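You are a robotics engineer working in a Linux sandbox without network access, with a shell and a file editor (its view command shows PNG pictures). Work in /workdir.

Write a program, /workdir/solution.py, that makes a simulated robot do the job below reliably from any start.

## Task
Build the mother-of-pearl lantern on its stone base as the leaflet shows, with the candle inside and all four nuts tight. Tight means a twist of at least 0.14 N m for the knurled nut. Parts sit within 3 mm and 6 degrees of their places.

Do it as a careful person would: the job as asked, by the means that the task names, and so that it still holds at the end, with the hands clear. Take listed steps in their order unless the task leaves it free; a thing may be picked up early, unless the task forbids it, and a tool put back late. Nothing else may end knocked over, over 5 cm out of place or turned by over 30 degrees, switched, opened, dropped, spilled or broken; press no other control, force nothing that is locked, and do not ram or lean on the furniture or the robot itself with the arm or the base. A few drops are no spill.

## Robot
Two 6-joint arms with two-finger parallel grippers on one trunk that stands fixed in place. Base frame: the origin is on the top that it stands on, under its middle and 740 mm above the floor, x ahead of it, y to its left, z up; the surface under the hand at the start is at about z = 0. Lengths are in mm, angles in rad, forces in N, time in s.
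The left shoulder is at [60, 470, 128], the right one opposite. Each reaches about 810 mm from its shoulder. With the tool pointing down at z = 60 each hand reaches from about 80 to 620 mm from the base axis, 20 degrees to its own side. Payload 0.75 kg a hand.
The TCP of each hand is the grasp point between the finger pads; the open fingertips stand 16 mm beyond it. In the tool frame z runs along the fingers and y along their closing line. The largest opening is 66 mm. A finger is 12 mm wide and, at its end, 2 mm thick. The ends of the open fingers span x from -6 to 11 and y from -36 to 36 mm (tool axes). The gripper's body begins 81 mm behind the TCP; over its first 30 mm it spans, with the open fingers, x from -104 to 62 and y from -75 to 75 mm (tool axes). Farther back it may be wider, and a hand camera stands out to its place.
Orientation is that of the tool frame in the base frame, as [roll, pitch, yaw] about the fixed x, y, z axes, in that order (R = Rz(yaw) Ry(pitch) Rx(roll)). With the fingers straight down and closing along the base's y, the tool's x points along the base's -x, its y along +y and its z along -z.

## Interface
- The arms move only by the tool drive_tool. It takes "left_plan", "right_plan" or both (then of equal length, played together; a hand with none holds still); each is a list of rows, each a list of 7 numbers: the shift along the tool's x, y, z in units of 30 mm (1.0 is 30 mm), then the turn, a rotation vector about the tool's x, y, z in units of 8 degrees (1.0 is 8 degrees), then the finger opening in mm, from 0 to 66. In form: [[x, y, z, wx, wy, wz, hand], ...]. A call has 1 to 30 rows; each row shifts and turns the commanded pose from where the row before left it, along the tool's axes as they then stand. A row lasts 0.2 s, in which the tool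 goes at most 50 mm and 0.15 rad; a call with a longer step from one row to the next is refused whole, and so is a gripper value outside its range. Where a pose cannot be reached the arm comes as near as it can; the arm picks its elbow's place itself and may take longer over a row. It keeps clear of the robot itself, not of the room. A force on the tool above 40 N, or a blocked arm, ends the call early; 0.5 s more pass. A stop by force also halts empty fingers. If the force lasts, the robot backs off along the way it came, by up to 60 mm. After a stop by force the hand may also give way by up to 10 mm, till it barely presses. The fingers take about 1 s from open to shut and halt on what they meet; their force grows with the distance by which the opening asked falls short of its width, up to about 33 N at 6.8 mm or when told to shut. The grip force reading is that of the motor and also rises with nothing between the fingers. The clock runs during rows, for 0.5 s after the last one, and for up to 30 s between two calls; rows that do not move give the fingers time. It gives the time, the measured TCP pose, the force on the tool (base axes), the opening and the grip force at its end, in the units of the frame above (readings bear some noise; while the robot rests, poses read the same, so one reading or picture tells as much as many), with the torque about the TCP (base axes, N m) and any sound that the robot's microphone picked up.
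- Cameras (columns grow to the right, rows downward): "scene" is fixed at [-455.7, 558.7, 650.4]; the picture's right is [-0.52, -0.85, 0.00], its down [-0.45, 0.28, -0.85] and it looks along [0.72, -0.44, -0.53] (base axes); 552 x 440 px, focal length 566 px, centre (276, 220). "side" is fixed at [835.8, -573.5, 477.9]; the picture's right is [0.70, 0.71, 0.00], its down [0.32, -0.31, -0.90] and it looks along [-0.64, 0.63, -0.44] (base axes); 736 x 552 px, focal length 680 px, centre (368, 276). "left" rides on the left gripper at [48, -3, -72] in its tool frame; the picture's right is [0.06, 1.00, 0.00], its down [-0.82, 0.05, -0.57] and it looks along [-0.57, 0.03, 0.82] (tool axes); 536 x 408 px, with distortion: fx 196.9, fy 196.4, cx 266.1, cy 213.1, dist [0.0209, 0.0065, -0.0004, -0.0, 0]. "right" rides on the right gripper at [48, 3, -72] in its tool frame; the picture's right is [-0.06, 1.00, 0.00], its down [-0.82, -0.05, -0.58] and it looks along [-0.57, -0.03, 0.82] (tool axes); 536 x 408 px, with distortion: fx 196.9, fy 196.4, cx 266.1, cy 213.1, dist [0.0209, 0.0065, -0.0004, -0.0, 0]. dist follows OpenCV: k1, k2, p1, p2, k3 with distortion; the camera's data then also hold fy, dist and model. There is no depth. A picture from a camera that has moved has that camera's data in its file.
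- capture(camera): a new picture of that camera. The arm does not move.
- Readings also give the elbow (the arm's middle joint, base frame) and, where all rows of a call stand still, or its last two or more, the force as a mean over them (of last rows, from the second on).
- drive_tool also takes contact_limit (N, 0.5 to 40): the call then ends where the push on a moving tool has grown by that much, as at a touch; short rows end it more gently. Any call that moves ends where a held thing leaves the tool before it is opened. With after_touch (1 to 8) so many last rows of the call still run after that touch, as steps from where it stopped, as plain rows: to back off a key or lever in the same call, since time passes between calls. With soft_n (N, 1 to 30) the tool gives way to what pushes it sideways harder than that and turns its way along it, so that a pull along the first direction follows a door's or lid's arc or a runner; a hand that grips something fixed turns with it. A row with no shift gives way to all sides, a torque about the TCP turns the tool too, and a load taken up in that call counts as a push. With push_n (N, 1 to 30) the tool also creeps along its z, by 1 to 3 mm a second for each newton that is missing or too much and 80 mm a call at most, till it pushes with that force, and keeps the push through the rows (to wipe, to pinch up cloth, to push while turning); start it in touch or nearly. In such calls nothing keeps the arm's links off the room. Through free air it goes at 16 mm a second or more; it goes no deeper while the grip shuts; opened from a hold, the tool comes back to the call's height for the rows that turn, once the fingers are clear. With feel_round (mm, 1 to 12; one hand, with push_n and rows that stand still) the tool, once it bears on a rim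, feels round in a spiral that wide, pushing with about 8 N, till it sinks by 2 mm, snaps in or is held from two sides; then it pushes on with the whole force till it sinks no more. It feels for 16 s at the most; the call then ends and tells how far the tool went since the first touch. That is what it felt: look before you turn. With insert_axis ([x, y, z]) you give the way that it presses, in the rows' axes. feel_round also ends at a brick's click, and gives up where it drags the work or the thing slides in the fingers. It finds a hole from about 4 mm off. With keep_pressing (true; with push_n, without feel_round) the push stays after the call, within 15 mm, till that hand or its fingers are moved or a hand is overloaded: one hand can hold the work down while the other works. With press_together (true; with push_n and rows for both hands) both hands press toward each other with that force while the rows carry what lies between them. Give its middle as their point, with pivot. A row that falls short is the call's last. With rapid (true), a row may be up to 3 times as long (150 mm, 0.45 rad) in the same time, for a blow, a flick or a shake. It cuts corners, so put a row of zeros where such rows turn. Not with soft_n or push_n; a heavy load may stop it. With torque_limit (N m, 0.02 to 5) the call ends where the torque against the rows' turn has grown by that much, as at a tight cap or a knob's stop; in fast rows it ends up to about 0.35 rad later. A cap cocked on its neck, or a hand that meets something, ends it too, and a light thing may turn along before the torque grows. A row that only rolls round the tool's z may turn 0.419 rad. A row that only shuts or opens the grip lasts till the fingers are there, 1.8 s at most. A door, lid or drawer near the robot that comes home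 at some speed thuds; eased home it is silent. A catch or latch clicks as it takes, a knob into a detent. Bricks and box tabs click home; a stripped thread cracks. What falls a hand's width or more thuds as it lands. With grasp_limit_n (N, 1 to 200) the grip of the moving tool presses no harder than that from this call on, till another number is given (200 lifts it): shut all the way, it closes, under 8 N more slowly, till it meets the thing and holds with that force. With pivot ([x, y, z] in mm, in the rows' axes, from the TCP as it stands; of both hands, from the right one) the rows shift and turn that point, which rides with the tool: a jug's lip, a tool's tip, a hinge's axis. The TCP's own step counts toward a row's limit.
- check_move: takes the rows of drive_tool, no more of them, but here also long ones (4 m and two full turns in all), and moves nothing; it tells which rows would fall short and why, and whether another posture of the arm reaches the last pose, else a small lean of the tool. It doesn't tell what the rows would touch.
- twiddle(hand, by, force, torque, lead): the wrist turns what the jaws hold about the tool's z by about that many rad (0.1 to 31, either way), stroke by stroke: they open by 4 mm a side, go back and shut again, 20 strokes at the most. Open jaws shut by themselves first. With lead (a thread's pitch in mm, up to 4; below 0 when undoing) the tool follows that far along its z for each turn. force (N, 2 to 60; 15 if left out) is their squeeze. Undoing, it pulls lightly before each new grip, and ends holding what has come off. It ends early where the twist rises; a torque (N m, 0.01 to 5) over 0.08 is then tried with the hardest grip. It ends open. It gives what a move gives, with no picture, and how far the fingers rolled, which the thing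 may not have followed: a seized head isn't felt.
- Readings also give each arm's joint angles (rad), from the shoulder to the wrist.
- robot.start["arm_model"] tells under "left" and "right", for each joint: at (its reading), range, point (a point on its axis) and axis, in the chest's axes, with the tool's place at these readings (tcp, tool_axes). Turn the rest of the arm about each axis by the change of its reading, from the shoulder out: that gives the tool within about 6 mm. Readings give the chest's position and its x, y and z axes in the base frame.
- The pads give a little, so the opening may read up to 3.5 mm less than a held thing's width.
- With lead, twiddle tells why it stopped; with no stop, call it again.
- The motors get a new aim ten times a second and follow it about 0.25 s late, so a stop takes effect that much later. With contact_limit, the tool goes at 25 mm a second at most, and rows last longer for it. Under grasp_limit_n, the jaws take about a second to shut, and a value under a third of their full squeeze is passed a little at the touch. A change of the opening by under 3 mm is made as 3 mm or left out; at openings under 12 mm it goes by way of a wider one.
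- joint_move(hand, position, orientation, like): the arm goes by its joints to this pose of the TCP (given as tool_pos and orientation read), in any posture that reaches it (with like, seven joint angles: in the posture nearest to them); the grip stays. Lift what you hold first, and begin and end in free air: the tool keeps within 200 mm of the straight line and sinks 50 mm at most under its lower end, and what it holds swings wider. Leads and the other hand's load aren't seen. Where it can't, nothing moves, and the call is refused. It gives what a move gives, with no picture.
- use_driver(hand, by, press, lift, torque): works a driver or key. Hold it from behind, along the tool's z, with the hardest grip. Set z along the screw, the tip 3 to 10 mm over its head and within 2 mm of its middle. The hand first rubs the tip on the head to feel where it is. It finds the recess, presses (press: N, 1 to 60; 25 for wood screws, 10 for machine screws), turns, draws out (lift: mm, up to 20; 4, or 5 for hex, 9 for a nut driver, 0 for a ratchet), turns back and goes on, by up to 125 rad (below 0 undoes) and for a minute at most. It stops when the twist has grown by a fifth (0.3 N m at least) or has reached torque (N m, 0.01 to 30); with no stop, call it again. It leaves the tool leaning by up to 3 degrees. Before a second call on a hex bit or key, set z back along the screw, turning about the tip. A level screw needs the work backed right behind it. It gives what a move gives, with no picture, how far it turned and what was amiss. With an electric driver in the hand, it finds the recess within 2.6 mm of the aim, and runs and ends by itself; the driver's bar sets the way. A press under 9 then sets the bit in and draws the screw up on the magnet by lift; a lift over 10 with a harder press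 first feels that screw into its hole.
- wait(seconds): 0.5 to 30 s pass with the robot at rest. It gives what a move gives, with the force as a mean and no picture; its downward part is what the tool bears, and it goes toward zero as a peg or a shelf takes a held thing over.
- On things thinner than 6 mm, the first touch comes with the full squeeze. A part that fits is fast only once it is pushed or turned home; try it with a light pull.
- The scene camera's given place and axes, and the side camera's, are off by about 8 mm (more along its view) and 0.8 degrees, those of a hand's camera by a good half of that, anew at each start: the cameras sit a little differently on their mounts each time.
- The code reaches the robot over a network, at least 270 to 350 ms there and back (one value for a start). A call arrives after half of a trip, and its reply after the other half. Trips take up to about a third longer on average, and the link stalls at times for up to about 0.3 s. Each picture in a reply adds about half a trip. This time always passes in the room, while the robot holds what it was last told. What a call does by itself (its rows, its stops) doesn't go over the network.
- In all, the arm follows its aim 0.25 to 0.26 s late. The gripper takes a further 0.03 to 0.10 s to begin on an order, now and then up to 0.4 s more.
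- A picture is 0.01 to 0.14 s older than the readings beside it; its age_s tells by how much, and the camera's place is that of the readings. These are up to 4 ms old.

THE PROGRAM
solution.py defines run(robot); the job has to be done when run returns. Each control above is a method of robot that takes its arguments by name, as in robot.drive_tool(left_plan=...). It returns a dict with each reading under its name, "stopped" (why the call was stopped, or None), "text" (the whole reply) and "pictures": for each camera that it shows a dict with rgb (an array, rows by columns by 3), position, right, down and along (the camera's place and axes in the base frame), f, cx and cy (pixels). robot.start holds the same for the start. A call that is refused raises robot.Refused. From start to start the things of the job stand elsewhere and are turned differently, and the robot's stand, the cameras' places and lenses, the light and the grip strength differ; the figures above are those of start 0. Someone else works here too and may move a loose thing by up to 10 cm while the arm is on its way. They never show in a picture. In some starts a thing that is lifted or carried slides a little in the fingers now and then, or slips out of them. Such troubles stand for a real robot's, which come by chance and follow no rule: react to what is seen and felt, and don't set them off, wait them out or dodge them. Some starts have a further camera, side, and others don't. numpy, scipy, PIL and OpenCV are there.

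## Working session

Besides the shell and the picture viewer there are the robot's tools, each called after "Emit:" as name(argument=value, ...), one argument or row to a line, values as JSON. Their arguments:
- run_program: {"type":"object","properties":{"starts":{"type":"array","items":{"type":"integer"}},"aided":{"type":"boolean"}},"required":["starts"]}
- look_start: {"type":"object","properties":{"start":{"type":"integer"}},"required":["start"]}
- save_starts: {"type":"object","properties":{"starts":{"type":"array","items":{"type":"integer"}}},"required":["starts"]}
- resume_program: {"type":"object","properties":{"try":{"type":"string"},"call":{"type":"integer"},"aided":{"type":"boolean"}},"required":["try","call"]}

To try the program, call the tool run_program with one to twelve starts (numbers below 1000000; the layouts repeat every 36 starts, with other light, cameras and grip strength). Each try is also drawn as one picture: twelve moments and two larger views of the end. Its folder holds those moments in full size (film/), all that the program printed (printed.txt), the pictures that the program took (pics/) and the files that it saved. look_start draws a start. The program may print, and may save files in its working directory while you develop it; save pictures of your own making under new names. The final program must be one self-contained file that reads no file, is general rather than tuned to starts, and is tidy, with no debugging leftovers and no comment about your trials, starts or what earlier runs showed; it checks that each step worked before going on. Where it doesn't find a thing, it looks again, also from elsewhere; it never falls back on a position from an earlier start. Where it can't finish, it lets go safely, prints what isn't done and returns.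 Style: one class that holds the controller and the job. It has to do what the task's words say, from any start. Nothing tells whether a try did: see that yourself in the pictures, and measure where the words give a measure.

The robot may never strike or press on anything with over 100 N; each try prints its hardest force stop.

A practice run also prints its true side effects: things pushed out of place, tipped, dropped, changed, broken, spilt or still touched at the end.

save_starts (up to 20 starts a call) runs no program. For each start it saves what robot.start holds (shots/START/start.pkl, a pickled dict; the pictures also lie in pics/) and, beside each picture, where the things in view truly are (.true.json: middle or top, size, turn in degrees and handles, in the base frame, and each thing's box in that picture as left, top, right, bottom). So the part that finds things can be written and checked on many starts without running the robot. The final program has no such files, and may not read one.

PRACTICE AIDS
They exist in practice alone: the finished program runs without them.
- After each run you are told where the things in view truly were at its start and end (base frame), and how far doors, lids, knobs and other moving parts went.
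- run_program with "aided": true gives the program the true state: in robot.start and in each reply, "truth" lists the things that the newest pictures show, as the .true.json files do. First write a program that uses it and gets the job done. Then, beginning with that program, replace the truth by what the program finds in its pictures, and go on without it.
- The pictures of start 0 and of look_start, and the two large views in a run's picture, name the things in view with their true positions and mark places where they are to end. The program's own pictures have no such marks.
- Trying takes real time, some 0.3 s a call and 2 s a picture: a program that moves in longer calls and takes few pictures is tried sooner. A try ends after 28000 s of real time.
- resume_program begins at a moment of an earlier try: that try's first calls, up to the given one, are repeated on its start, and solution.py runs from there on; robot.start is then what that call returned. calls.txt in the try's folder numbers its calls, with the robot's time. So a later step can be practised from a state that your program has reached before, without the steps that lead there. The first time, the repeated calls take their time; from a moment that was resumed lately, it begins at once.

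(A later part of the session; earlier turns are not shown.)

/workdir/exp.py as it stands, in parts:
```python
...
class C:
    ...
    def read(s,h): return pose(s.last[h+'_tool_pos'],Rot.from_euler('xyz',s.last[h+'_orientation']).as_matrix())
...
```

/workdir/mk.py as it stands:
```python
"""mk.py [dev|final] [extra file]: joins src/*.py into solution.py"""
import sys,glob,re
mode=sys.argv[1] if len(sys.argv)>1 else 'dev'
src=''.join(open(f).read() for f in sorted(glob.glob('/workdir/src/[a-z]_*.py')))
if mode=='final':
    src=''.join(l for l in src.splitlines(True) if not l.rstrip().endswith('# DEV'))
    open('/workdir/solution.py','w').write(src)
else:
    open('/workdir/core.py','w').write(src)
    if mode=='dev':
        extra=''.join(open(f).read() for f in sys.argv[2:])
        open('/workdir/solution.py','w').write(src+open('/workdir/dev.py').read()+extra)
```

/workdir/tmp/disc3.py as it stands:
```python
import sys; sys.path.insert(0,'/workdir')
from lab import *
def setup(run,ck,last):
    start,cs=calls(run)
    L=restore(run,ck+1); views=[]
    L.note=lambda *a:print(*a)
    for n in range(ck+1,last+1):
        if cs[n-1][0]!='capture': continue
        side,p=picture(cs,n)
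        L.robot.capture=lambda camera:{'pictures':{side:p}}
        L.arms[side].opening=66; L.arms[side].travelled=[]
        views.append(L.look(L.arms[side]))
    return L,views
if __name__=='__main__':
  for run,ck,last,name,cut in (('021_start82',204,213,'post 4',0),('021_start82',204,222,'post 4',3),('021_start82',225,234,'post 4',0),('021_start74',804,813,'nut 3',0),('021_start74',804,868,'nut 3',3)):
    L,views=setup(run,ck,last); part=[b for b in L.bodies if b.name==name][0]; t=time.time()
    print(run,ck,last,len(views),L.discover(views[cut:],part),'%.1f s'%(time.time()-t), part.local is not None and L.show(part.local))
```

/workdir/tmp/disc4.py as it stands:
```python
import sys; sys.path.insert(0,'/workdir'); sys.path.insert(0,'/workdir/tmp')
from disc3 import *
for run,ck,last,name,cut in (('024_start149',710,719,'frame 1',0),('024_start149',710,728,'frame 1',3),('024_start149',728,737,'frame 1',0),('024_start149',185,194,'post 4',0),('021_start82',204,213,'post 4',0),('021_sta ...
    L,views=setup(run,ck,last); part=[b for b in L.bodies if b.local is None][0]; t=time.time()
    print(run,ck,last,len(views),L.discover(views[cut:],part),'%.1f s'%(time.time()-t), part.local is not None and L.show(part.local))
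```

```bash
cd /workdir && cat src/e_seeing.py src/f_motion.py
```

```text
    def all(self, kind):
        return [body for body in self.bodies if body.kind == kind]

    def group(self, body):
        """A body with all that stands in it."""
        return [body] + [child for child in self.bodies if child.parent is body]

    def note_at(self, body, station, pose, spread):
        """Notes a thing as resting at a station: on the table, in a slot or in its seat."""
        body.seat, body.gate, body.rank = station.seat, station.gate, station.rank
        body.slack = body.kind == "nut" and station.seat is not None
        if body.slack:
            self.locate(body, self.base, self.place_of(station) @ shift(z=THREAD), [0.3, 0.3, 1.5, 0.5, 0.5, 0])
        elif station.parent:
            self.locate(body, station.parent, pose, [0.7, 0.7, spread, 0.5, 0.5, 1])
        else:
            is_round = len(LOOKS[body.kind][1]) == 1 and abs(pose[2, 2]) > 0.99
            self.locate(body, None, pose, [spread, spread, 0, 0, 0, 0 if is_round else spread * (0.7 + station.rank)])

    def lose(self, body):
        body.last = body.last if body.local is None else self.pose(body)
        body.parent, body.local, body.seat, body.slack = None, None, None, False

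    def revisit(self, view):
        """Puts the estimate of an arm back to where it took a picture."""
        view.arm.joints, view.arm.opening = view.joints, view.opening
        self.age(view.arm)

    def look(self, arm, dragged=False):
        """Takes a picture with a hand and corrects the estimate by all that is known in it.

        A stroke on a nut may have dragged the lantern over the table.
        """
        picture = self.robot.capture(camera=arm.side)["pictures"][arm.side]
        view = develop(picture)
        view.arm, view.opening = arm, arm.opening
        view.joints = joints_for(arm.side, camera_pose(picture) @ inv(arm.mount))
        self.revisit(view)
        self.learn_leads(arm)
        arm.travelled = []
        self.fit(view, self.fingers(arm))
        if arm.held and arm.held.kind in PLATES:
            self.fit(view, [arm.held])
        elif arm.held:
            self.fit_held(view, arm.held)
        for body in self.known():
            if body is self.base and dragged:
                self.fit_moved(view, body, [1.2, 1.2, 0, 0, 0, 0.6], [6, 6, 0, 0, 0, 3])
            elif body.parent is None:
                self.loosen(body, [0.1, 0.1, 0, 0, 0, 0.03])
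                body.group_share = self.fit(view, self.group(body))
        if self.other(arm).held:
            self.fit_held(view, self.other(arm).held)
        self.keep(view)  # DEV
        return view

    def fit_moved(self, view, body, slight, wide, axes=None):
        """Follows a body that has moved by a slight spread or, if the picture clearly says so, by a wide one."""
        before, fits, group = self.belief(), [], self.group(body)
        for spread in (slight, wide):
            self.believe(before)
            self.loosen(body, spread, axes)
            fits.append((self.fit(view, group) or 0, [member.share for member in group], self.belief()))
        body.group_share, shares, best = fits[1] if fits[1][0] > 1.25 * fits[0][0] else fits[0]
        for member, share in zip(group, shares):
            member.share = share
        self.believe(best)

    def fit_held(self, view, part):
        """Follows a part that may have slid between the fingers."""
        self.fit_moved(view, part, [1, 0.1, 1, 0.2, 1.5, 0.2], [5, 0.1, 5, 0.2, 8, 0.2], self.pose(part.parent))

    def sightings(self, views, body, rank, rest):
        """The places on the table where a thing, resting in a given way, best explains what is left of some pictures.

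        An outline tells little of how a post or a thing on its side is turned, so each turn has its list of places.
        """
        found, on_side = [], abs(rest[2, 2]) < 0.99
        members = [(body.form, shift())] + [(child.form, child.local) for child in self.group(body)[1:]]
        turns = np.array(range(0, 360, 30) if on_side else LOOKS[body.kind][1]) * DEG
        if body.last is not None and body.kind not in PARTS:
            turns = step_of(body.last)[5] + np.arange(-40, 41, 20) * DEG
        sides = self.middle + (TABLE_SIDE + self.middle_doubt) * np.array([-1, 1])
        for view in views:
            self.revisit(view)
            search = Record(members=members, telling=LOOKS[body.kind][0], to_camera=inv(self.camera(view.arm)),
                            sides=sides, corners=np.vstack([carry(slot, form.corners) for form, slot in members]))
            search.evidence, search.free = unexplained(view, self.scene(view, self.in_sight(view)))
            found += [(worth, pose, view) for worth, pose in best_poses(view, search, rest, turns) if worth > 0.25]
            if sum(worth > 0.7 for worth, _, _ in found) > 1:
                break
        found.sort(key=lambda sighting: -sighting[0])
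        turns = turns_about_z(12) if on_side else turns_about_z(36)[:9 if body.kind == "post" else 1]
        return [[Record(station=self.station(body, None, pose @ inv(rest) @ turn @ rest, None, rank=rank), view=view)
                 for _, pose, view in found[:2 if len(turns) > 1 else 5]] for turn in turns]

    def hideouts(self, part):
        """The free seats and slots right under a part's last place, and that place, if the part may be stuck there."""
        if part.kind not in PARTS or part.last is None or self.base.local is None:
            return []
        stations = [station for station in self.free_seats(part, None, leans=(0,)) + self.free_slots(part, None)
                    if norm((self.place_of(station) - part.last)[:2, 3]) < 20]
        if stations and 5 < (part.last - self.place_of(stations[0]))[2, 3] < stations[0].gate - 8:
            parent = stations[0].parent
            stations.append(self.station(part, parent, inv(self.pose(parent)) @ part.last, None, stations[0].gate))
        return stations

    def discover(self, views, body):
        """Finds a thing in some pictures, at that one of its likely places which their edges bear out best.

        A fallen part may lie askew on something else; that is believed only if it fits clearly better.
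        """
        now, guesses = [(arm, arm.joints, arm.opening) for arm in self.arms.values()], []
        if views:
            guesses += [[Record(station=station, view=views[0])] for station in self.hideouts(body)]
            for rank, rest in RESTS[body.kind][:1 if body.last is None else None]:
                guesses += self.sightings(views, body, rank, rest)
        before, best = self.belief(), None
        for alike, askew in itertools.product(guesses, range(1 + (body.kind in PARTS and body.last is not None))):
            for guess in alike:
                self.believe(before)
                self.note_at(body, guess.station, self.place_of(guess.station), 1 if guess.station.parent else 6)
                self.loosen(body, np.array([0, 0, 5, 6, 6, 0]) * (askew and not body.parent))
                shares = []
                for view in [guess.view] + [view for view in views if view is not guess.view]:
                    self.revisit(view)
                    shares.append(self.fit(view, [body] if body.parent else self.group(body)))
                merit = np.median([share for share in shares if share is not None] or [0]) * (1 - 0.25 * askew)
                if merit > 0.3 and (body.parent or (shares[0] or 0) > 0.3):
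                    if not best or merit > best.merit:
                        best = Record(merit=merit, station=guess.station, belief=self.belief())
                        self.note("discover", body.name, self.pose(body)[:3, 3].round(), self.pose(body)[:3, 2].round(2), "rank", body.rank, [round(float(s), 2) for s in shares if s])  # DEV
                    break
        if best:
            self.note_at(body, best.station, self.place_of(best.station), 0)
        else:
            body.seat, body.slack = None, False
        self.believe(best.belief if best else before)
        for arm, joints, opening in now:
            arm.joints, arm.opening = joints, opening
        return bool(best)

    def look_from(self, arm, tool):
        """The view from a pose, as a list that is empty if the hand does not get there."""
        try:
            self.call_on(arm)
            self.travel(arm, tool, None if arm.held else 66)
        except Trouble as trouble:
            print(f"A view is left out: {trouble}.")
            return []
        return [self.look(arm)]

    def survey(self, again=False):
        """Looks over the whole table with both hands, from other poses each time, and finds what is not known."""
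        views = []
        for arm in self.arms.values():
            for place in SURVEY:
                place = place + again * self.rng.uniform([-50, 0, 0, -5, -60], [0, 15, 20, 5, 60])
                views += self.look_from(arm, outward_pose(arm.side, *place))
        for body in self.bodies:
            if body.local is None:
                self.discover(views, body)
            if self.middle_doubt and self.base.local is not None:
                self.middle, self.middle_doubt = self.base.local[1, 3], 0.0

    def vantage(self, arm, point, asides, dips, distances, rate, rooms):
        """The best rated pose from which a hand's camera looks at a point, keeping clear of some (pack, room) pairs."""
        homeward, options = np.arctan2(*(point[:2] - SHOULDERS[arm.side][:2])[::-1]), []
        for aside, dip, distance, roll in itertools.product(asides, dips, distances, range(0, 360, 30)):
            sight = shift(*point) @ spin(2, homeward + aside * DEG) @ spin(1, (90 + dip) * DEG)
            tool = sight @ spin(2, roll * DEG) @ shift(z=-distance) @ spin(1, 18 * DEG) @ shift(*-arm.mount[:3, 3])
            joints = joints_for(arm.side, tool)
            if room_to_limits(joints).min() > 0.15:
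                options.append((rate(distance, sight[:3, 2]) + 25 * norm(joints[3:] - arm.joints[3:]), tool, joints))
        hand = self.hand(arm, [66])
        for _, tool, joints in sorted(options, key=lambda option: option[0]):
            if (carry(tool, hand.corners)[:, 2].min() > 45 and self.leeway(arm, joints, hand, 15) >= 15
                    and all(clearance(hand, tool, world, room) >= room for world, room in rooms)):
                return tool
        return None

    def inspect(self, body, distance):
        """Views of a thing's place from up to three sides, from about some distance."""
        point = carry(body.last if body.local is None else self.pose(body), body.form.centre)
        if body.local is None and not self.hideouts(body):
            point[2] = min(point[2], body.form.radius)
        arm = min(self.arms.values(), key=lambda arm: norm(point[:2] - SHOULDERS[arm.side][:2]))
        rooms, distances, views = [(self.obstacles(), 25)], distance * np.array([1, 1.2, 1.5, 1.9, 2.4]), []
        for aside in (-75, 0, 75):
            tool = self.vantage(arm, point, aside + np.array([-30, 0, 30]), (45, 60, 75), distances,
                                lambda away, sight: 2 * away + 100 * abs(sight[2] + 0.87), rooms)
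            views += [] if tool is None else self.look_from(arm, tool)
        return views

    def find_again(self, body):
        """Looks for a lost thing around its last place, and then everywhere; a close look tells how a part rests."""
        if body.last is None or not self.discover(self.inspect(body, 280), body):
            self.survey(again=True)
        if body.local is not None and body.kind in PARTS:
            last, views = body.last, self.inspect(body, 130 + body.form.radius)
            if views:
                self.lose(body)
                self.discover(views, body)
                body.last = last
        if body.local is None:
            raise Trouble(f"the {body.kind} is not to be seen")

    # ---- moving

    def order(self, name, arm, **arguments):
        """One call of the robot for an arm; gives why it was stopped, if it was."""
        try:
            self.reading = getattr(self.robot, name)(**arguments)
        except self.robot.Refused as refusal:
            return f"refused, {refusal}"
        arm.joints, arm.travelled = self.read_joints(arm.side), []
        arm.opening = self.reading[arm.side + "_opening"]
        return self.reading["stopped"] or ("out of reach" if "out of reach" in self.reading["text"] else None)

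    @staticmethod
    def command_for(arm, joints):
        aim = joints + (arm.leads * lead_terms(arm.side, joints, arm.way)).sum(1)
        aim[2] = max(aim[2], ELBOW_BEND + 0.12)
        return aim

    @staticmethod
    def learn_leads(arm):
        """Learns sag and friction from where the joints came to rest, of those that travelled one way at the end."""
        terms = lead_terms(arm.side, arm.joints, arm.way)
        for j in arm.travelled:
            doubt = arm.lead_doubt[j] + np.diag([0.5e-3, 0, 0.4e-3, 0]) ** 2
            gain = doubt @ terms[j] / (terms[j] @ doubt @ terms[j] + 2.5e-3 ** 2)
            arm.leads[j] += gain * np.clip(arm.aim[j] - arm.joints[j] - arm.leads[j] @ terms[j], -8e-3, 8e-3)
            arm.lead_doubt[j] = doubt - np.outer(gain, terms[j] @ doubt)

    def restate(self, arm):
        """Sets the arm's command outright; a long series of rows lets it drift."""
        tool = chain(arm.side, arm.aim)[6]
        stopped = self.order("joint_move", arm, hand=arm.side, position=tool[:3, 3].tolist(),
                             orientation=Rotation.from_matrix(tool[:3, :3]).as_euler("xyz").tolist(),
                             like=np.insert(arm.aim * JOINT_SIGNS[arm.side], 2, 0).tolist())
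        if stopped:
            print(f"The {arm.side} arm did not take a new command: {stopped}")

    def take_over(self, arm, joints):
        """Gives an arm whose command is not known a new one."""
        arm.way = np.zeros(6)
        arm.aim = self.command_for(arm, joints)
        self.restate(arm)

    def check_hold(self, arm):
        """Notes a held part as lost if the fingers have closed on nothing."""
        part = arm.held
        if part and arm.opening < part.width / 2:
            arm.held, part.tried = None, []
            self.lose(part)
            raise Trouble(f"the {part.kind} slipped out of the fingers")

    def follow(self, arm, path, opening=None, learn=True):
        """Drives through joint readings, one a row, with the command led by what sag and friction take."""
        arm.grip = arm.grip if opening is None else float(opening)
        rows, last, start = [], arm.joints, arm.joints
        for joints in path:
            moved = abs(joints - last) > 1e-3
            arm.way, last = np.where(moved, np.sign(joints - last), arm.way), np.where(moved, joints, last)
            aim = self.command_for(arm, joints)
            poses = [chain(arm.side, between)[6]
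                     for between in np.linspace(arm.aim, aim, int(stride_between(arm.side, arm.aim, aim) / 31) + 2)]
            rows += [[*(step_of(inv(a) @ b) / ROW_UNITS).tolist(), arm.grip] for a, b in zip(poses, poses[1:])]
            arm.aim = aim
        for first in range(0, len(rows), 30):
            stopped = self.order("drive_tool", arm, **{arm.side + "_plan": rows[first:first + 30]})
            if stopped:
                self.note("STOP", stopped, self.pose(arm)[:3, 3].round())  # DEV
                self.take_over(arm, arm.joints)
                self.set_grip(arm, arm.grip)
            self.check_hold(arm)
            if stopped:
                raise Trouble(f"the {arm.side} arm was stopped: {stopped}")
        self.tally(arm, start, path, learn)  # DEV
        if learn:
            arm.travelled = np.flatnonzero((arm.joints - ([start] * 5 + list(path))[-6]) * arm.way > 3e-3)

    def relax(self, arm):
        """Takes the lead for friction off the command, so that the arm rests without strain."""
        arm.way = np.zeros(6)
        self.follow(arm, [arm.joints], learn=False)

    def set_grip(self, arm, opening):
        arm.grip = float(opening)
        self.order("drive_tool", arm, **{arm.side + "_plan": [[0.0] * 6 + [arm.grip]] * 2})

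    def joints_to(self, arm, tool):
        """The joint readings at which the hand truly has a pose."""
        joints = joints_for(arm.side, tool)
        return joints - self.joint_errors(arm, joints - self.joint_errors(arm, joints))

    def glide(self, arm, tool, stride=10, learn=True, again=False):
        """Moves the hand straight to a pose, slowing toward its end; a further try makes up for the last one's miss."""
        arm.beyond = again * np.clip(arm.beyond + 0.6 * (arm.goal - arm.joints), -0.01, 0.01)
        arm.goal, start = self.joints_to(arm, tool), self.pose(arm)
        step = step_of(inv(start) @ tool)
        count = int(1.5 * max(norm(step[:3]), 220 * norm(step[3:])) / stride) + 2
        shares = np.sin(np.arange(1, count + 1) / count * np.pi / 2)
        path = [self.joints_to(arm, start @ motion(share * step)) + share * arm.beyond for share in shares]
        self.follow(arm, path, learn=learn)

    def wiggle(self, arm, tool, radius, twist):
        """Presses toward a pose while circling about it, wider and then narrower."""
        angles = np.arange(1, 29) * 2 * np.pi / 7
        sizes = np.sin(np.pi * (angles / angles[-1]) ** 1.4)
        changes = [shift(size * radius * np.cos(angle), size * radius * np.sin(angle))
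                   @ spin(2, size * twist * np.sin(0.7 * angle)) for size, angle in zip(sizes, angles)]
        centre = shift(*tool[:3, 3])
        self.follow(arm, [self.joints_to(arm, centre @ change @ inv(centre) @ tool) for change in changes], learn=False)

    def obstacles(self, but=None, extra=()):
        room = [(FIXTURES, shift()), (WALL, shift(y=self.middle + self.middle_doubt))]
        if self.base.local is None and self.base.last is not None:
            room.append((FINISHED, self.base.last))
        return pack(room + [(body.form, self.pose(body)) for body in self.known() + list(extra) if body is not but])

    def hand(self, arm, openings, part=None):
        bodies = [finger for opening in openings for finger in self.fingers(arm, opening)] + [part]
        return pack([(PALM, shift())] + [(body.form, body.local) for body in bodies if body])

    def leeway(self, arm, joints, hand, enough):
        """How far the elbow keeps from the house, and the hand from where the robot guards the feet of its arms."""
        frames = chain(arm.side, joints)
        elbow = carry(frames[2], ELBOW_SHAPE.corners)[:, 1].min() - self.middle - self.middle_doubt - HOUSE - 12
        return clearance(hand, frames[6], GUARD_PACK, min(elbow, enough))

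    def travel(self, arm, tool, opening=None):
        """Moves the hand to a pose by the lowest way that keeps clear of all things, stepping aside if need be."""
        self.restate(arm)
        world, goal = self.obstacles(arm.held, self.limb(self.other(arm))), self.joints_to(arm, tool)
        hand = self.hand(arm, [max(arm.opening, opening or 0)], arm.held)

        def room(joints):
            pose = self.hand_pose(arm, joints)
            height = carry(pose, hand.corners)[:, 2].min()
            return clearance(hand, pose, world, self.leeway(arm, joints, hand, min(25, height)))

        ends, best = (room(arm.joints), room(goal)), None
        asides = (0, 0), (120, 0), (0, 90), (-80, 0), self.rng.uniform(-60, 120, 2)
        detours = sorted(itertools.product((0, 40, 90, 150, 220), repeat=2), key=sum)
        for aside, rises in itertools.product(asides, detours):
            corners = [arm.joints, raised(arm.side, arm.joints, rises[0]), raised(arm.side, goal, rises[1]), goal]
            if any(aside):
                corners[2:2] = [raised(arm.side, corner, 0, *aside) for corner in corners[1:3]]
            path = np.vstack([arm.joints] + [np.linspace(a, b, int(stride_between(arm.side, a, b) / 7) + 2)[1:]
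                                             for a, b in zip(corners, corners[1:]) if a is not b])
            gone = 7 * np.arange(len(path))
            needs = np.minimum(20, np.minimum(ends[0] + 0.15 * gone, ends[1] + 0.15 * gone[::-1]) - 2)
            rooms, lack = np.zeros(len(path)), 0
            for index in np.argsort(np.arange(len(path)) % 4, kind="stable"):
                rooms[index] = room(path[index])
                lack = max(lack, (needs[index] - rooms[index]) / max(needs[index], 3))
                if best and lack >= best.lack:
                    break
            else:
                best = Record(path=path, rooms=rooms, lack=lack)
            if best.lack <= 0:
                break
        if best.lack > 0.7 or ends[1] < -4:
            raise Trouble(f"the {arm.side} hand has no free way")
        rows, index = [], 0
        while index < len(best.path) - 1:
            pace = min(best.rooms[index:index + 5].min() / 6, 1 + index, (len(best.path) - index) / 2)
            index += int(np.clip(pace, 1, 4))
            rows.append(best.path[index])
        self.follow(arm, rows, opening)

    def park(self, arm):
        if not arm.parked:
            self.travel(arm, outward_pose(arm.side, *PARKED))
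            arm.parked = True

    def call_on(self, arm):
        """Clears the table for an arm."""
        self.park(self.other(arm))
        arm.parked = False

    def watch(self, arm, depth):
        """Has the free hand look at the plate that an arm is about to lower by some depth; lists that hand if it can."""
        helper, plate = self.other(arm), self.pose(arm.held)
        sweep = pack([(body.form, shift(z=-z) @ self.pose(body)) for body in self.limb(arm) for z in (0, depth)])
        tool = self.vantage(helper, plate[:3, 3], range(-45, 46, 15), (15, 30, 45), (210, 250, 290, 330),
                            lambda away, sight: away / max(abs(sight @ plate[:3, 1]), 0.05),
                            [(sweep, 45), (self.obstacles(), 25)])
        if tool is None:
            return []
        helper.parked = False
        self.travel(helper, tool, 66)
        self.look(helper)
        return [helper]
```

```bash
cd /workdir && cat src/g_planning.py
```

```text
    # ---- planning

    @staticmethod
    def station(part, parent, local, world, gate=0.0, seat=None, rank=0, lean=shift(), cost=0.0):
        """A place where a hand may take a part or leave it; the opening that leads there lies `gate` above it."""
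        return Record(part=part, parent=parent, local=local, world=world, gate=gate, seat=seat, rank=rank, lean=lean,
                      rise=max(gate + 14, 40 * (seat is None)), cost=cost, holds={})

    def place_of(self, station):
        """The pose of a station, in line with the parts that guide a part into it."""
        guides = self.all(PARTS[station.part.kind].guide) if station.parent is self.base else []
        slips = [guide.local[:2, 3] - PARTS[guide.kind].seats[guide.seat][:2, 3] for guide in guides
                 if guide.seat is not None and norm(guide.local[:2, 3] - station.local[:2, 3]) < 50]
        return self.pose(station.parent) @ shift(*np.mean(slips or [(0, 0)], 0)) @ station.local

    def is_free(self, parent, local, part):
        point = carry(self.pose(parent) @ local, part.form.centre)
        return all(norm(carry(self.pose(body), body.form.centre) - point) > 20 for body in self.known()
                   if body is not part and (body.kind == part.kind or body.kind in PLATES))

    def best_hold(self, arm, grasp, station):
        """The cheapest way for a grasp to serve a station, among the part's equal turns, or None."""
        rules, options, seated = PARTS[station.part.kind], [], station.seat is not None
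        screwed = seated and station.part.kind == "nut"
        if screwed and (grasp.tool[2, 2] > -0.995 or norm(grasp.tool[:2, 3]) > 3.5):
            return None
        place = self.place_of(station)
        for like in np.array(rules.likes) @ station.lean:
            tool = place @ like @ grasp.tool
            tries = sum(side == arm.side and norm(old[:3, 3] - tool[:3, 3]) + 80 * norm(old[:3, 2] - tool[:3, 2]) < 12
                        for side, old in station.part.tried)
            if tool[2, 2] < -0.45 + 0.1 * grasp.give and abs(tool[2, 1]) < 0.2 and tries < 2:
                joints = np.array([self.joints_to(arm, shift(z=z) @ tool) for z in (0, station.rise)])
                spare = room_to_limits(joints).min(0)
                if spare.min() > -0.06 * grasp.give:
                    strain = np.maximum(1 - spare / [0.2, 0.2, 0.3, 0.3, 0.2, 0.3], 0) ** 2 @ [1, 1, 2, 1, 1, 1]
                    strain = strain * (1 + 2 * screwed) + 0.3 * joints[0, 3] ** 2 + 0.12 * joints[0, 5] ** 2
                    options.append((station.cost + strain + 2 * tries, like, tool, joints))
        best, hand = None, options and self.hand(arm, [grasp.width - 1, grasp.width + 10 if seated else grasp.opening])
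        least = 1 - 2 * grasp.give
        for cost, like, tool, joints in sorted(options, key=lambda option: option[0]):
            if best and cost >= best.cost:
                break
            if carry(tool, hand.corners)[:, 2].min() < least - 0.5:
                continue
            if tool[2, 2] > -0.9 and clearance(FOREARM_PACK, chain(arm.side, joints[0])[3], station.world, 15) < 15:
                continue
            leeway = min(self.leeway(arm, posture, hand, 8) for posture in joints)
            for drop in range(0, 1 + rules.drop * seated, 2):
                room = leeway
                for z in np.arange(drop, station.rise + 12, 12):
                    room = clearance(hand, shift(z=z) @ tool, station.world, room) if room > least else room
                roomy = cost + drop / 4
                total = roomy + (8 - room) ** 2 / 16 + 4 * (room <= 1)
                if room > least and (not best or total < best.cost):
                    best = Record(arm=arm, grasp=grasp, station=station, like=like, drop=drop, cost=total)
                if best and best.cost <= roomy:
                    break
        return best

    def hold_at(self, station, arm, grasp):
        if (arm.side, id(grasp)) not in station.holds:
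            station.holds[arm.side, id(grasp)] = self.best_hold(arm, grasp, station)
        return station.holds[arm.side, id(grasp)]

    def holds_at(self, station, awkward=False):
        kind = station.part.kind
        choice = TIPPING_GRASPS[kind] if station.rank else PARTS[kind].grasps + SPARE_GRASPS[kind] * awkward
        holds = (self.hold_at(station, arm, grasp) for arm in self.arms.values() for grasp in choice)
        return [hold for hold in holds if hold]

    def takes_of(self, parts, awkward=False):
        """The holds that take any of some parts; awkward ones use spare grasps, and may tip the part as they close."""
        takes = []
        for part in parts:
            world = self.obstacles(part)
            for tip in (0, -1, 1) if awkward and not part.rank else (0,):
                lean = shift(z=12) @ spin(0, tip * (4 if part.parent else 9) * DEG) @ shift(z=-12)
                here = self.station(part, None, self.pose(part), world, part.gate, None, part.rank, lean, 1.5 * abs(tip))
                takes += self.holds_at(here, awkward)
        return takes

    def cheapest_move(self, takes, stations):
        """Of some holds that take a part, the cheapest that can also leave it at one of some stations.

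        After setbacks chance has a say, so that the same move is not tried over and over.
        """
        pairs = ((take, self.hold_at(station, take.arm, take.grasp)) for take in takes for station in stations)
        moves = [Record(take=take, leave=leave, cost=6 + take.grasp.cost + take.cost + leave.cost
                        + self.rng.uniform(0, max(self.setbacks - 1, 0))) for take, leave in pairs if leave]
        return min(moves, key=lambda move: move.cost, default=None)

    def free_seats(self, part, world, leans=(0, 2, 4, 6, 8)):
        """The seats that are open to a part; a nut may lean a little for a far rod."""
        rules = PARTS[part.kind]
        return [self.station(part, self.base, local, world, rules.gate, seat, 0, spin(1, -lean * DEG), lean * 0.75)
                for seat, local in enumerate(rules.seats) if self.is_free(self.base, local, part)
                for lean in (leans if part.kind == "nut" else (0,))]

    def free_slots(self, part, world, rank=0):
        """Where a plate or a post can wait: in a rack, and an upright plate also on a panel in the lantern."""
        rules, racks = PARTS["pane"], [rack for rack in self.known() if rack.kind in RACKS]
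        places = [(self.base, rules.seats[panel.seat], rules.gate) for panel in self.all("panel")
                  if panel.seat is not None and part.kind in PLATES and not rank]
        places += [(rack, slot @ ON_END[part.kind] if rank else slot, RACK_DEPTH) for rack in racks
                   if part.kind in (("post",) if rack.kind == "post rack" else PLATES) for slot in rack_slots(rack.kind)]
        return [self.station(part, parent, local, world, gate, rank=rank) for parent, local, gate in places
                if self.is_free(parent, local, part)]

    def crowded(self, part):
        """The obstacles as they will be once the lantern stands and the frame has left its stand."""
        lantern = Record(kind="lantern", form=FINISHED, parent=self.base, local=shift())
        return self.obstacles(part, [lantern, *self.stands])

    def table_stops(self, part, rest, rank):
        """Places on the bare table that both hands reach, the handiest first, each with the part's turns."""
        world = self.crowded(part)
        probe = pack([(shape(prism(circle(4, count=4), 1, 60, ANY)), shift())])
        size = norm(carry(rest, part.form.corners)[:, :2], axis=1).max()
        spots = np.mgrid[60:470:20, -260:261:20].reshape(2, -1).T
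        far = np.max([norm(spots - shoulder[:2], axis=1) for shoulder in SHOULDERS.values()], 0)
        spots, far = spots[far < 650], far[far < 650]
        rooms = np.array([clearance(probe, shift(*spot), world, size + 60) for spot in spots]) - size
        merits = np.where(rooms > 8, rooms - np.maximum(far - 520, 0) / 2, -np.inf)
        while np.isfinite(merits.max()):
            spot = spots[merits.argmax()]
            merits[norm(spots - spot, axis=1) < 35] = -np.inf
            yield [self.station(part, None, shift(*spot) @ turn @ rest, world, rank=rank)
                   for turn in turns_about_z(12)[:12 if rank else max(12 // len(PARTS[part.kind].likes), 1)]]

    def stops(self, part, world, rank):
        """Batches of places where a part can wait in a posture of some rank."""
        rest = dict(RESTS[part.kind]).get(rank)
        if rest is None or part.kind in PLATES and not rank:
            return [[slot] for slot in self.free_slots(part, world, rank)]
        return list(itertools.islice(self.table_stops(part, rest, rank), 8 if rank else 26))

    def plan(self, part, takes):
        """The first move of the cheapest way from some holds to a free seat, by way of stops if need be.

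        Where no such way is in sight, it is a gain to bring a fallen part nearer to upright.
        """
        world = self.obstacles(part)
        goals = self.free_seats(part, world)
        best = None if part.regrip else self.cheapest_move(takes, goals)
        for rank in range(part.rank + 1):
            batches = [] if best and best.cost < 13 else self.stops(part, world, rank)
            for count, stops in enumerate(batches):
                if best and count > (12 if part.kind in PLATES else 2 if rank else 5):
                    break
                for stop in stops:
                    first = self.cheapest_move(takes, [stop])
                    onward = first and self.cheapest_move(self.holds_at(stop), goals)
                    if onward and (not best or first.cost + onward.cost < best.cost):
                        best = Record(take=first.take, leave=first.leave, cost=first.cost + onward.cost)
            goals = sum(batches[:8], [])
            best = best or self.cheapest_move(takes, goals * (rank < part.rank))
            if best:
                break
        return best

    def next_take(self, loose):
        """The move that brings one of some loose parts on; a seated pane may move to a seat that no loose one gets to."""
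        loose = [part for part in loose if part.parent is self.base] or loose
        stranded = [part for part in loose if not self.takes_of([part])]
        movable = [pane for pane in self.all("pane")
                   if loose[0].kind == "pane" and not loose[0].rank and pane.seat is not None and pane.handled < 2]
        for parts, awkward in ((stranded, True), (loose, False), (loose, True), (movable, False)):
            move = parts and self.plan(loose[0] if parts is movable else parts[0], self.takes_of(parts, awkward))
            if move:
                return move
        return None

    def next_leave(self, arm):
        """Where the held part can go with the grasp as it truly is; a little less room and reach will do for that."""
        part = arm.held
        grasp = Record(tool=inv(part.local), width=part.width, opening=part.width + 14, cost=0, give=1)
        takes = [Record(arm=arm, grasp=grasp, cost=0)]
        return (self.plan(part, takes)
                or self.cheapest_move(takes, sum(self.stops(part, self.obstacles(part), part.rank), [])))
```

```bash
cd /workdir && cat src/h_handling.py
```

```text
    # ---- handling

    def confirm(self, part):
        """Checks by the last picture that a part, or what it stands in, is where it was."""
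        thing = part.parent or part
        if max(thing.share or 0, part.share or 0) < (0.6 if part.kind == "nut" else 0.3):
            self.lose(part if thing is self.base else thing)
            raise Trouble(f"the {thing.kind} is not where it was")

    def confirm_base(self):
        """Checks by the last picture, if that shows its place, that the stone base is where it was."""
        if self.base.group_share is not None and self.base.group_share < 0.2:
            self.lose(self.base)
            raise Trouble("the base is not where it was")

    def withdraw(self, arm, height):
        """Lifts the hand straight up to a height."""
        self.glide(arm, shift(z=max(height - self.pose(arm)[2, 3], 0)) @ self.pose(arm), 7)

    def take(self, hold):
        """Grips a part and lifts it clear."""
        arm, part, grasp = hold.arm, hold.station.part, hold.grasp

        def tool(rise=0.0):
            return shift(z=rise) @ self.pose(part) @ hold.like @ grasp.tool

        part.tried.append((arm.side, tool()))
        self.call_on(arm)
        self.travel(arm, tool(hold.station.rise), grasp.opening)
        self.look(arm)
        self.note("confirm", part.share, (part.parent or part).share)  # DEV
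        self.confirm(part)
        arm.clear_above = tool(hold.station.rise)[2, 3]
        if part.parent is self.base:
            self.glide(arm, tool(hold.station.rise - 15))
            self.look(arm)
        for tries in range(3):
            self.glide(arm, tool(), again=tries > 0)
            self.look(arm)
            miss = step_of(inv(tool()) @ self.pose(arm))
            self.note("take miss", miss[:3].round(1), (miss[3:] / DEG).round(1), "share %.2f" % (part.share or 0))  # DEV
            if (abs(miss[:3]) < [1.8, 1.3, 1.8]).all():
                break
        if abs(miss[:3]).max() > 5:
            raise Trouble(f"the {arm.side} hand does not get to the {part.kind}")
        self.set_grip(arm, 0)
        self.note("gripped %.1f of %.1f" % (arm.opening, grasp.width), self.reading[arm.side + "_finger_force"])  # DEV
        if not -2.5 < arm.opening - grasp.width < 1.5:
            self.set_grip(arm, grasp.opening)
            self.lose(part)
            raise Trouble(f"the fingers did not get the {part.kind}")
        arm.held, part.width, part.seat = part, arm.opening, None
        part.handled += 1
        held = self.pose(arm) @ motion(-miss * [1, 0, 1, 0, 1, 0]) @ inv(grasp.tool)
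        self.locate(part, arm, held, [1, 0.4, 1, 0.7, 1.5, 0.7], self.pose(arm))
        self.withdraw(arm, arm.clear_above)
        self.look(arm)
        self.note("held", self.show(part.local @ grasp.tool), "share %.2f" % (part.share or 0))  # DEV

    def leave(self, hold):
        """Brings the held part to its place and lets go of it."""
        arm, station, part = hold.arm, hold.station, hold.arm.held
        if part.kind == "nut" and station.seat is not None:
            self.wind_back(hold)
        above = shift(z=station.rise) @ self.place_of(station) @ hold.like @ inv(part.local)
        self.call_on(arm)
        self.travel(arm, above)
        arm.clear_above = above[2, 3]
        self.look(arm)
        eyes = [arm]
        if station.parent is self.base:
            self.confirm_base()
            eyes += self.watch(arm, station.rise) if part.kind in PLATES else []
        self.lower(hold, eyes)
        arm.held, part.regrip, released = None, False, self.pose(part)
        self.set_grip(arm, min(part.width + (10 if station.gate else 30), 66))
        self.note_at(part, station, self.place_of(station) @ hold.like, 1.5)
        self.withdraw(arm, arm.clear_above)
        shares = []
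        for eye in eyes:
            self.look(eye, dragged=part.slack)
            shares.append(part.share or 0)
            self.note("left", self.show(inv(self.place_of(station) @ hold.like) @ self.pose(part)), "share %.2f" % (part.share or 0))  # DEV
        height = (self.pose(part) - self.place_of(station))[2, 3]
        if max(shares) < 0.28:
            self.lose(part)
            part.last = released
            raise Trouble(f"the {part.kind} is not where it was left")
        if height > 3 and not part.slack:
            part.seat = None
            raise Trouble(f"the {part.kind} is stuck {height:.0f} mm above its place")
        if height < 0 and station.parent:
            part.local = shift(z=-height) @ part.local

    def lower(self, hold, eyes):
        """Lines the held part up over its place and lowers it, wiggling it through the opening where it catches."""
        arm, station = hold.arm, hold.station
        part, gate, grip = arm.held, station.gate, arm.held.local

        def goal():
            return self.place_of(station) @ hold.like

        def miss():
            """How far each corner of the part's foot is from its place."""
            corners = carry(goal(), part.form.corners)
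            foot = corners[:, 2] < corners[:, 2].min() + 0.5
            return (carry(self.pose(part), part.form.corners) - corners)[foot]

        def sink(height, wiggle=0.0, **options):
            """Gives how high the part's foot then is."""
            tool = shift(z=height) @ goal() @ inv(grip)
            if wiggle:
                self.wiggle(arm, tool, wiggle, 1.5 * DEG)
            else:
                self.glide(arm, tool, **options)
            for eye in eyes:
                self.look(eye)
            self.note("  wiggle" if wiggle else "  to", "%.1f:" % height, self.show(inv(goal()) @ self.pose(part)), "share %.2f" % (part.share or 0), self.show(grip @ inv(part.local)))  # DEV
            return miss()[:, 2].max()

        def enter(depth, limit, wiggle):
            return sink(depth, stride=4, learn=False) < limit or sink(depth, wiggle) < limit

        def check_grip():
            slide = step_of(inv(part.local @ hold.grasp.tool)) * [1, 1, 1, 60, 60, 60]
            if norm(slide) > (8 if part.kind == "pane" else 4):
                raise Trouble(f"the {part.kind} has slid in the fingers")

        end = hold.drop or -2
        for attempt in range(3):
            check_grip()
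            for tries, enough in enumerate((1.2, 1.2, 1.6, 2.0, 2.4)):
                grip = part.local
                sink(gate + 5, again=tries > 0)
                check_grip()
                if norm(miss()[:, :2].mean(0)) < enough or not gate:
                    break
            if not gate:
                sink(-1.5, stride=3, learn=False)
                return
            if part.kind == "nut":
                enter(gate - 4.5, gate - 0.7, 1.5 + attempt / 2)
                if self.catch_thread(arm, station, grip):
                    return
            else:
                steps = [(gate - 5, gate - 2, 2.5 + attempt), (gate - 17, gate - 12, 2)]
                steps = [step for step in steps if step[0] > end + 4]
                limit = end + 5
                if part.kind in PLATES:
                    limit = max(end + 12, gate / 2 - 3) if len(steps) > 1 else end + 6
                if all(enter(*step) for step in steps + [(end, limit, 1.5 if steps else 2.5 + attempt)]):
                    return
            sink(gate + 8)
        part.regrip = True
        raise Trouble(f"the {part.kind} does not go in")

    def put_down(self, arm):
        """Lowers the held part to a free spot of the table just as it hangs, and lets go."""
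        part = arm.held
        low = carry(self.pose(part), part.form.corners)[:, 2].min()
        start, world = shift(z=-low) @ self.pose(arm), self.obstacles(part)
        hand, outward = self.hand(arm, [part.width + 20], part), chain(arm.side, arm.joints)[1][:3, 0]
        turns = np.arange(0, 90, 6) * DEG * -np.sign(arm.joints[0])
        for reach, turn in itertools.product((0, -60, -120, -180, 60), turns):
            tool = shift(*SHOULDERS[arm.side]) @ spin(2, turn) @ shift(*reach * outward - SHOULDERS[arm.side]) @ start
            if room_to_limits(self.joints_to(arm, tool)).min() > 0 and clearance(hand, tool, world, 20) >= 20:
                self.travel(arm, shift(z=40) @ tool)
                arm.clear_above = self.pose(arm)[2, 3] + 40
                self.glide(arm, tool, 4, learn=False)
                self.set_grip(arm, min(part.width + 20, 66))
                arm.held = None
                self.lose(part)
                return self.clear_hands()
        raise Trouble(f"there is no room to set the {part.kind} down")

    # ---- screwing

    def wind_back(self, hold):
        """Turns a hold about the nut's axis to where the wrist begins a stroke."""
        wrist = self.joints_to(hold.arm, self.place_of(hold.station) @ hold.like @ hold.grasp.tool)[5]
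        hold.like = hold.like @ spin(2, wrist + STROKE)

    def roll(self, arm, wrist, stride=0.2, **limits):
        """Turns the wrist alone to an angle; gives whether that was stopped."""
        count = int(abs(wrist - arm.aim[5]) / stride) + 1
        rows = [[0.0] * 5 + [float((wrist - arm.aim[5]) / count / ROW_UNITS[5]), arm.grip]] * count
        arm.aim = np.r_[arm.aim[:5], wrist]
        stopped = any(self.order("drive_tool", arm, **{arm.side + "_plan": rows[first:first + 30]}, **limits)
                      for first in range(0, count, 30))
        self.note("  roll %.2f -> %.3f" % (wrist, arm.joints[5]), arm.opening, self.reading[arm.side + "_ft_force"], "twist %.2f" % self.twist(arm), "STOP" * stopped)  # DEV
        if stopped:
            self.take_over(arm, arm.joints)
        self.check_hold(arm)
        return stopped

    def twist(self, arm):
        """The torque that opposes screwing in."""
        return -chain(arm.side, arm.joints)[6][:3, 2] @ self.reading[arm.side + "_torque"]

    def catch_thread(self, arm, seat, grip):
        """Gives the nut on its rod a first stroke and tries it with a light pull; turns back if it is not fast."""
        self.roll(arm, STROKE, torque_limit=0.15)
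        try:
            self.glide(arm, shift(z=7) @ self.pose(arm), 3, learn=False)
        except Trouble:
            if not arm.held:
                raise
        self.look(arm, dragged=True)
        self.relax(arm)
        self.note("  pulled", self.show(inv(self.place_of(seat)) @ self.pose(arm) @ grip))  # DEV
        offset = (self.pose(arm) @ grip - self.place_of(seat))[:3, 3]
        if offset[2] < THREAD + 3 and norm(offset[:2]) < 4.5:
            return True
        self.roll(arm, -STROKE)
        return False

    def firm_up(self, arm):
        """Turns the wrist on in small steps, till the twist is ample or the pads slip; gives the highest twist."""
        twists, highest = [], 0.0
        while len(twists) < 14 and arm.aim[5] < JOINT_HIGH[5] and highest < AMPLE_TWIST:
            self.roll(arm, arm.aim[5] + 0.025)
            twists.append(self.twist(arm))
            highest = max(highest, sum(twists[-4:]) / 4)
        return highest

    def screw_down(self, nut):
        """Turns a nut down its rod, stroke by stroke, until it is tight."""
        stations = [station for station in self.free_seats(nut, self.obstacles(nut)) if station.seat == nut.seat]
        holds = [hold for station in stations for hold in self.holds_at(station)]
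        if not holds:
            raise Trouble("no hand gets at a nut on its rod")
        hold = min(holds, key=lambda hold: hold.cost)
        self.wind_back(hold)
        arm, seat = hold.arm, hold.station.local

        def height():
            return nut.local[2, 3] - seat[2, 3]

        def tool(rise=0.0):
            knurl = self.pose(self.base) @ shift(*nut.local[:3, 3]) @ shift(z=KNURL + rise)
            return knurl @ hold.like @ shift(z=-KNURL) @ hold.grasp.tool @ shift(OUTWARD, 0, -0.5)

        self.call_on(arm)
        self.travel(arm, tool(25), hold.grasp.opening)
        arm.clear_above = tool(25)[2, 3]
        self.look(arm)
        self.confirm_base()
        wanted = LEAST_TWIST + 0.04
        for _ in range(14):
            for tries, enough in enumerate((0.9, 0.9, 0.9, 1.2, 1.5, 2.0)):
                miss = step_of(inv(tool()) @ self.pose(arm))
                self.note("  nut at %.1f" % height(), "share %.2f" % (nut.share or 0), miss[:3].round(1), "base", self.show(self.base.local))  # DEV
                if (abs(miss[:3]) < [enough, 2 * enough, 3.2]).all():
                    break
                self.glide(arm, tool(), 5, again=tries > 0)
                self.look(arm)
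            self.relax(arm)
            self.set_grip(arm, 0)
            if abs(arm.opening - nut.width) > 2.5:
                self.set_grip(arm, hold.grasp.opening)
                raise Trouble("the fingers did not get the nut on its rod")
            twist = self.roll(arm, STROKE, 0.2 if height() > 1.6 else 0.07, torque_limit=0.12) and self.firm_up(arm)
            sunk = max(height() - PITCH * (arm.joints[5] + STROKE) / (2 * np.pi), 0)
            self.set_grip(arm, hold.grasp.opening)
            self.locate(nut, self.base, self.pose(self.base) @ seat @ shift(z=sunk), [0.3, 0.3, 0.5, 0.5, 0.5, 0])
            self.roll(arm, -STROKE)
            self.look(arm, dragged=True)
            self.confirm_base()
            if twist > wanted and height() < 2.5:
                nut.slack = False
                self.note("  tight at %.1f, twist %.3f" % (height(), twist), "base", self.show(self.base.local))  # DEV
                return self.withdraw(arm, arm.clear_above)
            if twist > LEAST_TWIST:
                wanted = max(wanted - 0.02, LEAST_TWIST)
        raise Trouble("a nut does not come tight")

    # ---- the job

    def start(self):
        """Finds all things and marks the small parts that have to be moved aside before the lantern bars the way."""
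        for arm in self.arms.values():
            self.take_over(arm, raised(arm.side, arm.joints, max(280 - self.pose(arm)[2, 3], 5)))
        self.survey()
        for _ in range(2):
            if len(self.known()) < len(self.bodies):
                self.survey(again=True)
        self.stands = [Record(kind="stand", form=STAND, parent=None, local=shift(z=-14) @ frame.local)
                       for frame in self.all("frame") if frame.local is not None]
        self.make_room()

    def make_room(self):
        for part in self.all("nut") + self.all("cowl"):
            if part.local is not None and self.base.local is not None:
                holds = self.holds_at(self.station(part, None, part.local, self.crowded(part)))
                part.regrip = all(hold.cost > 1.5 for hold in holds)

    def undone(self):
        return [part for kind in PARTS for part in self.all(kind) if part.seat is None or part.slack]

    def pending(self):
        """The parts that the next step is about."""
        undone = self.undone()
        urgent = [part for part in undone if part.regrip or part.slack or part.rank]
        return urgent[:1] or [part for part in undone if part.kind == undone[0].kind]

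    def clear_hands(self):
        """Lifts a hand that was left among the things."""
        for arm in self.arms.values():
            height, arm.clear_above = arm.clear_above, 0.0
            if height > self.pose(arm)[2, 3] + 6:
                self.withdraw(arm, height)

    def advance(self, loose):
        """Takes the next step with some loose parts of one kind."""
        self.clear_hands()
        if self.base.local is None:
            return self.find_again(self.base)
        for arm in self.arms.values():
            if arm.held:
                move = self.next_leave(arm)
                if move: self.describe(move.leave)  # DEV
                return self.leave(move.leave) if move else self.put_down(arm)
        if loose[0].slack:
            return self.screw_down(loose[0])
        lost = [part for part in loose if part not in self.known()]
        if lost:
            return self.find_again(lost[0].parent or lost[0])
        move = self.next_take(loose)
        if not move:
            raise Trouble(f"no hand can bring a {loose[0].kind} to its place")
        self.describe(move.take)  # DEV
        return self.take(move.take)

    def build(self):
        """Works through the leaflet's steps for as long as that gets it on."""
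        fewest, patience = len(self.undone()), PATIENCE
        while self.undone() and patience > 0:
            self.checkpoint(None)  # DEV
            try:
                self.advance(self.pending())
                patience -= 1
            except Trouble as trouble:
                self.note("TROUBLE", trouble)  # DEV
                print(f"Setback: {trouble}.")
                patience, self.setbacks = patience - 3, self.setbacks + 1
            if len(self.undone()) < fewest:
                fewest, patience, self.setbacks = len(self.undone()), PATIENCE, 0

    def finish(self):
        """Sets down what is still held, parks the hands and tells what is not done."""
        for arm in self.arms.values():
            for step in (self.clear_hands, lambda: arm.held and self.put_down(arm), lambda: self.park(arm)):
                try:
                    step()
                except Trouble as trouble:
                    print(f"Setback: {trouble}.")
        undone = [part.kind + " (not tight)" * part.slack for part in self.undone()]
        print("Not in place: " + ", ".join(undone) + "." if undone else "The lantern is built and its nuts are tight.")


def run(robot):
    """Does the whole job."""
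    builder = LanternBuilder(robot)
    try:
        builder.start()
        builder.build()
    finally:
        builder.finish()
```

```bash
cd /workdir && python mk.py core && (python tmp/disc4.py > tmp/disc4.new 2>&1; diff tmp/disc4.ref tmp/disc4.new | head -20) & cd /workdir && sleep 1 && (python tmp/fake.py 149 148 > tmp/fake.new 2>&1; diff tmp/fake.ref tmp/fake.new | head -30); wait
```

```text
1,4c1,14
< 024_start148 [342. -99.] ok moves 54 rows 3614 66s
<    nut 2R0* cup 1L0* cup 1R0 candlR7 postR12 postR24 postL36 postL12* postR12 panelL36d44 panelL36* panelR-6d6 panelL36* panelR-6d6 panelL36* panelR-6d6 paneR12 paneR12 paneR12 paneR12 frameR0 nut 4R0 nut 2R0 nut 3R0 nut 1R-0 cowlL-0* cowlR0
< 024_start149 [328.  -1.] ok moves 48 rows 3187 40s
<    nut 4L0* cup 1L0 candlL0 postL12 postR24 postL12 postL12* postR12 panelL-6d6 panelL0d10 panelL12d22 panelL24* panelR0d10 paneR12 paneR12 paneR24 paneR36 frameR0 nut 2R0 nut 4L0 nut 3R0 nut 1R0* nut 1L0 cowlL12
---
> Traceback (most recent call last):
>   File "/workdir/tmp/fake.py", line 36, in <module>
>     if len(sys.argv)==1 or k.split('start')[1] in sys.argv[1:]: print(k,lay['base 1'][:2,3].round(),sim(lay,len(sys.argv)==2,k.split('start')[1]),flush=True)
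>                                                                                                     ~~~^^^^^^^^^^^^^^^^^^^^^^^^^^^^^^^^^^^^^^^^^^
>   File "/workdir/tmp/fake.py", line 30, in sim
>     try: L.make_room(); L.build(); r='ok'
>                         ~~~~~~~^^
>   File "/workdir/core.py", line 1827, in build
>     self.advance(self.pending())
>     ~~~~~~~~~~~~^^^^^^^^^^^^^^^^
>   File "/workdir/core.py", line 1812, in advance
>     lost = [part for part in loose if part not in self.known()]
>                                       ^^^^^^^^^^^^^^^^^^^^^^^^
> ValueError: The truth value of an array with more than one element is ambiguous. Use a.any() or a.all()
4c4
< 024_start149 710 719 3 True 0.5 s (386.2 -419.8 9.3 | -5.1 9.0 60.2)
---
> 024_start149 710 719 3 True 0.4 s (386.2 -419.8 9.3 | -5.1 9.0 60.2)
7c7
< 024_start149 710 728 6 True 1.0 s (385.4 -419.4 10.7 | -10.0 3.2 -29.3)
---
> 024_start149 710 728 6 True 0.9 s (385.4 -419.4 10.7 | -10.0 3.2 -29.3)
10c10
< 024_start149 728 737 3 True 0.5 s (386.5 -419.6 9.8 | -5.2 9.2 60.3)
---
> 024_start149 728 737 3 True 0.4 s (386.5 -419.6 9.8 | -5.2 9.2 60.3)
14c14
< 024_start149 185 194 3 True 3.5 s (178.8 23.9 0.0 | 0.0 0.0 89.5)
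---
> 024_start149 185 194 3 True 3.2 s (178.8 23.9 0.0 | 0.0 0.0 89.5)
19c19
< 021_start82 204 213 3 True 3.7 s (100.9 -84.5 0.0 | 0.0 0.0 89.3)
---
> 021_start82 204 213 3 True 3.5 s (100.9 -84.5 0.0 | 0.0 0.0 89.3)
```

```bash
cd /workdir && python mk.py final && awk 'length>120 {print FILENAME": "FNR": "length}' solution.py; python - <<'E'
import ast,re,builtins
s=open('/workdir/solution.py').read()
t=ast.parse(s)
names=[n.id for n in ast.walk(t) if isinstance(n,ast.Name) and isinstance(n.ctx,ast.Load)]
attrs=[n.attr for n in ast.walk(t) if isinstance(n,ast.Attribute)]
stored={n.id for n in ast.walk(t) if isinstance(n,ast.Name) and isinstance(n.ctx,ast.Store)}
defs={n.name for n in ast.walk(t) if isinstance(n,(ast.FunctionDef,ast.ClassDef))}
args={a.arg for n in ast.walk(t) if isinstance(n,ast.arguments) for a in n.args+n.kwonlyargs+([n.kwarg] if n.kwarg else [])}
print('unused stored',stored-set(names))
print('unused defs',defs-set(names)-set(attrs))
print('undefined',set(names)-stored-defs-args-set(dir(builtins)))
kw={k.arg for n in ast.walk(t) if isinstance(n,ast.Call) and getattr(n.func,'id','')=='Record' for k in n.keywords}
loads={n.attr for n in ast.walk(t) if isinstance(n,ast.Attribute) and isinstance(n.ctx,ast.Load)}
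print('unused fields',kw-loads)
for f in ast.walk(t):
    if isinstance(f,ast.FunctionDef):
        used={n.id for n in ast.walk(f) if isinstance(n,ast.Name) and isinstance(n.ctx,ast.Load)}
        a={x.arg for x in f.args.args}-used
        st={n.id for n in ast.walk(f) if isinstance(n,ast.Name) and isinstance(n.ctx,ast.Store)}-used-{'_'}
        if a or st: print(f.name,a,st)
print(len(s.splitlines()), len(s))
E
```

```text
solution.py: 1288: 121
solution.py: 1379: 121
solution.py: 1406: 121
solution.py: 1463: 122
unused stored {'_'}
unused defs {'__init__', 'run'}
undefined {'refusal', 'np', 'Rotation', 'cv2', 'norm', 'inv', 'itertools', 'Record', 'ConvexHull', 'trouble'}
unused fields set()
1835 97076
```

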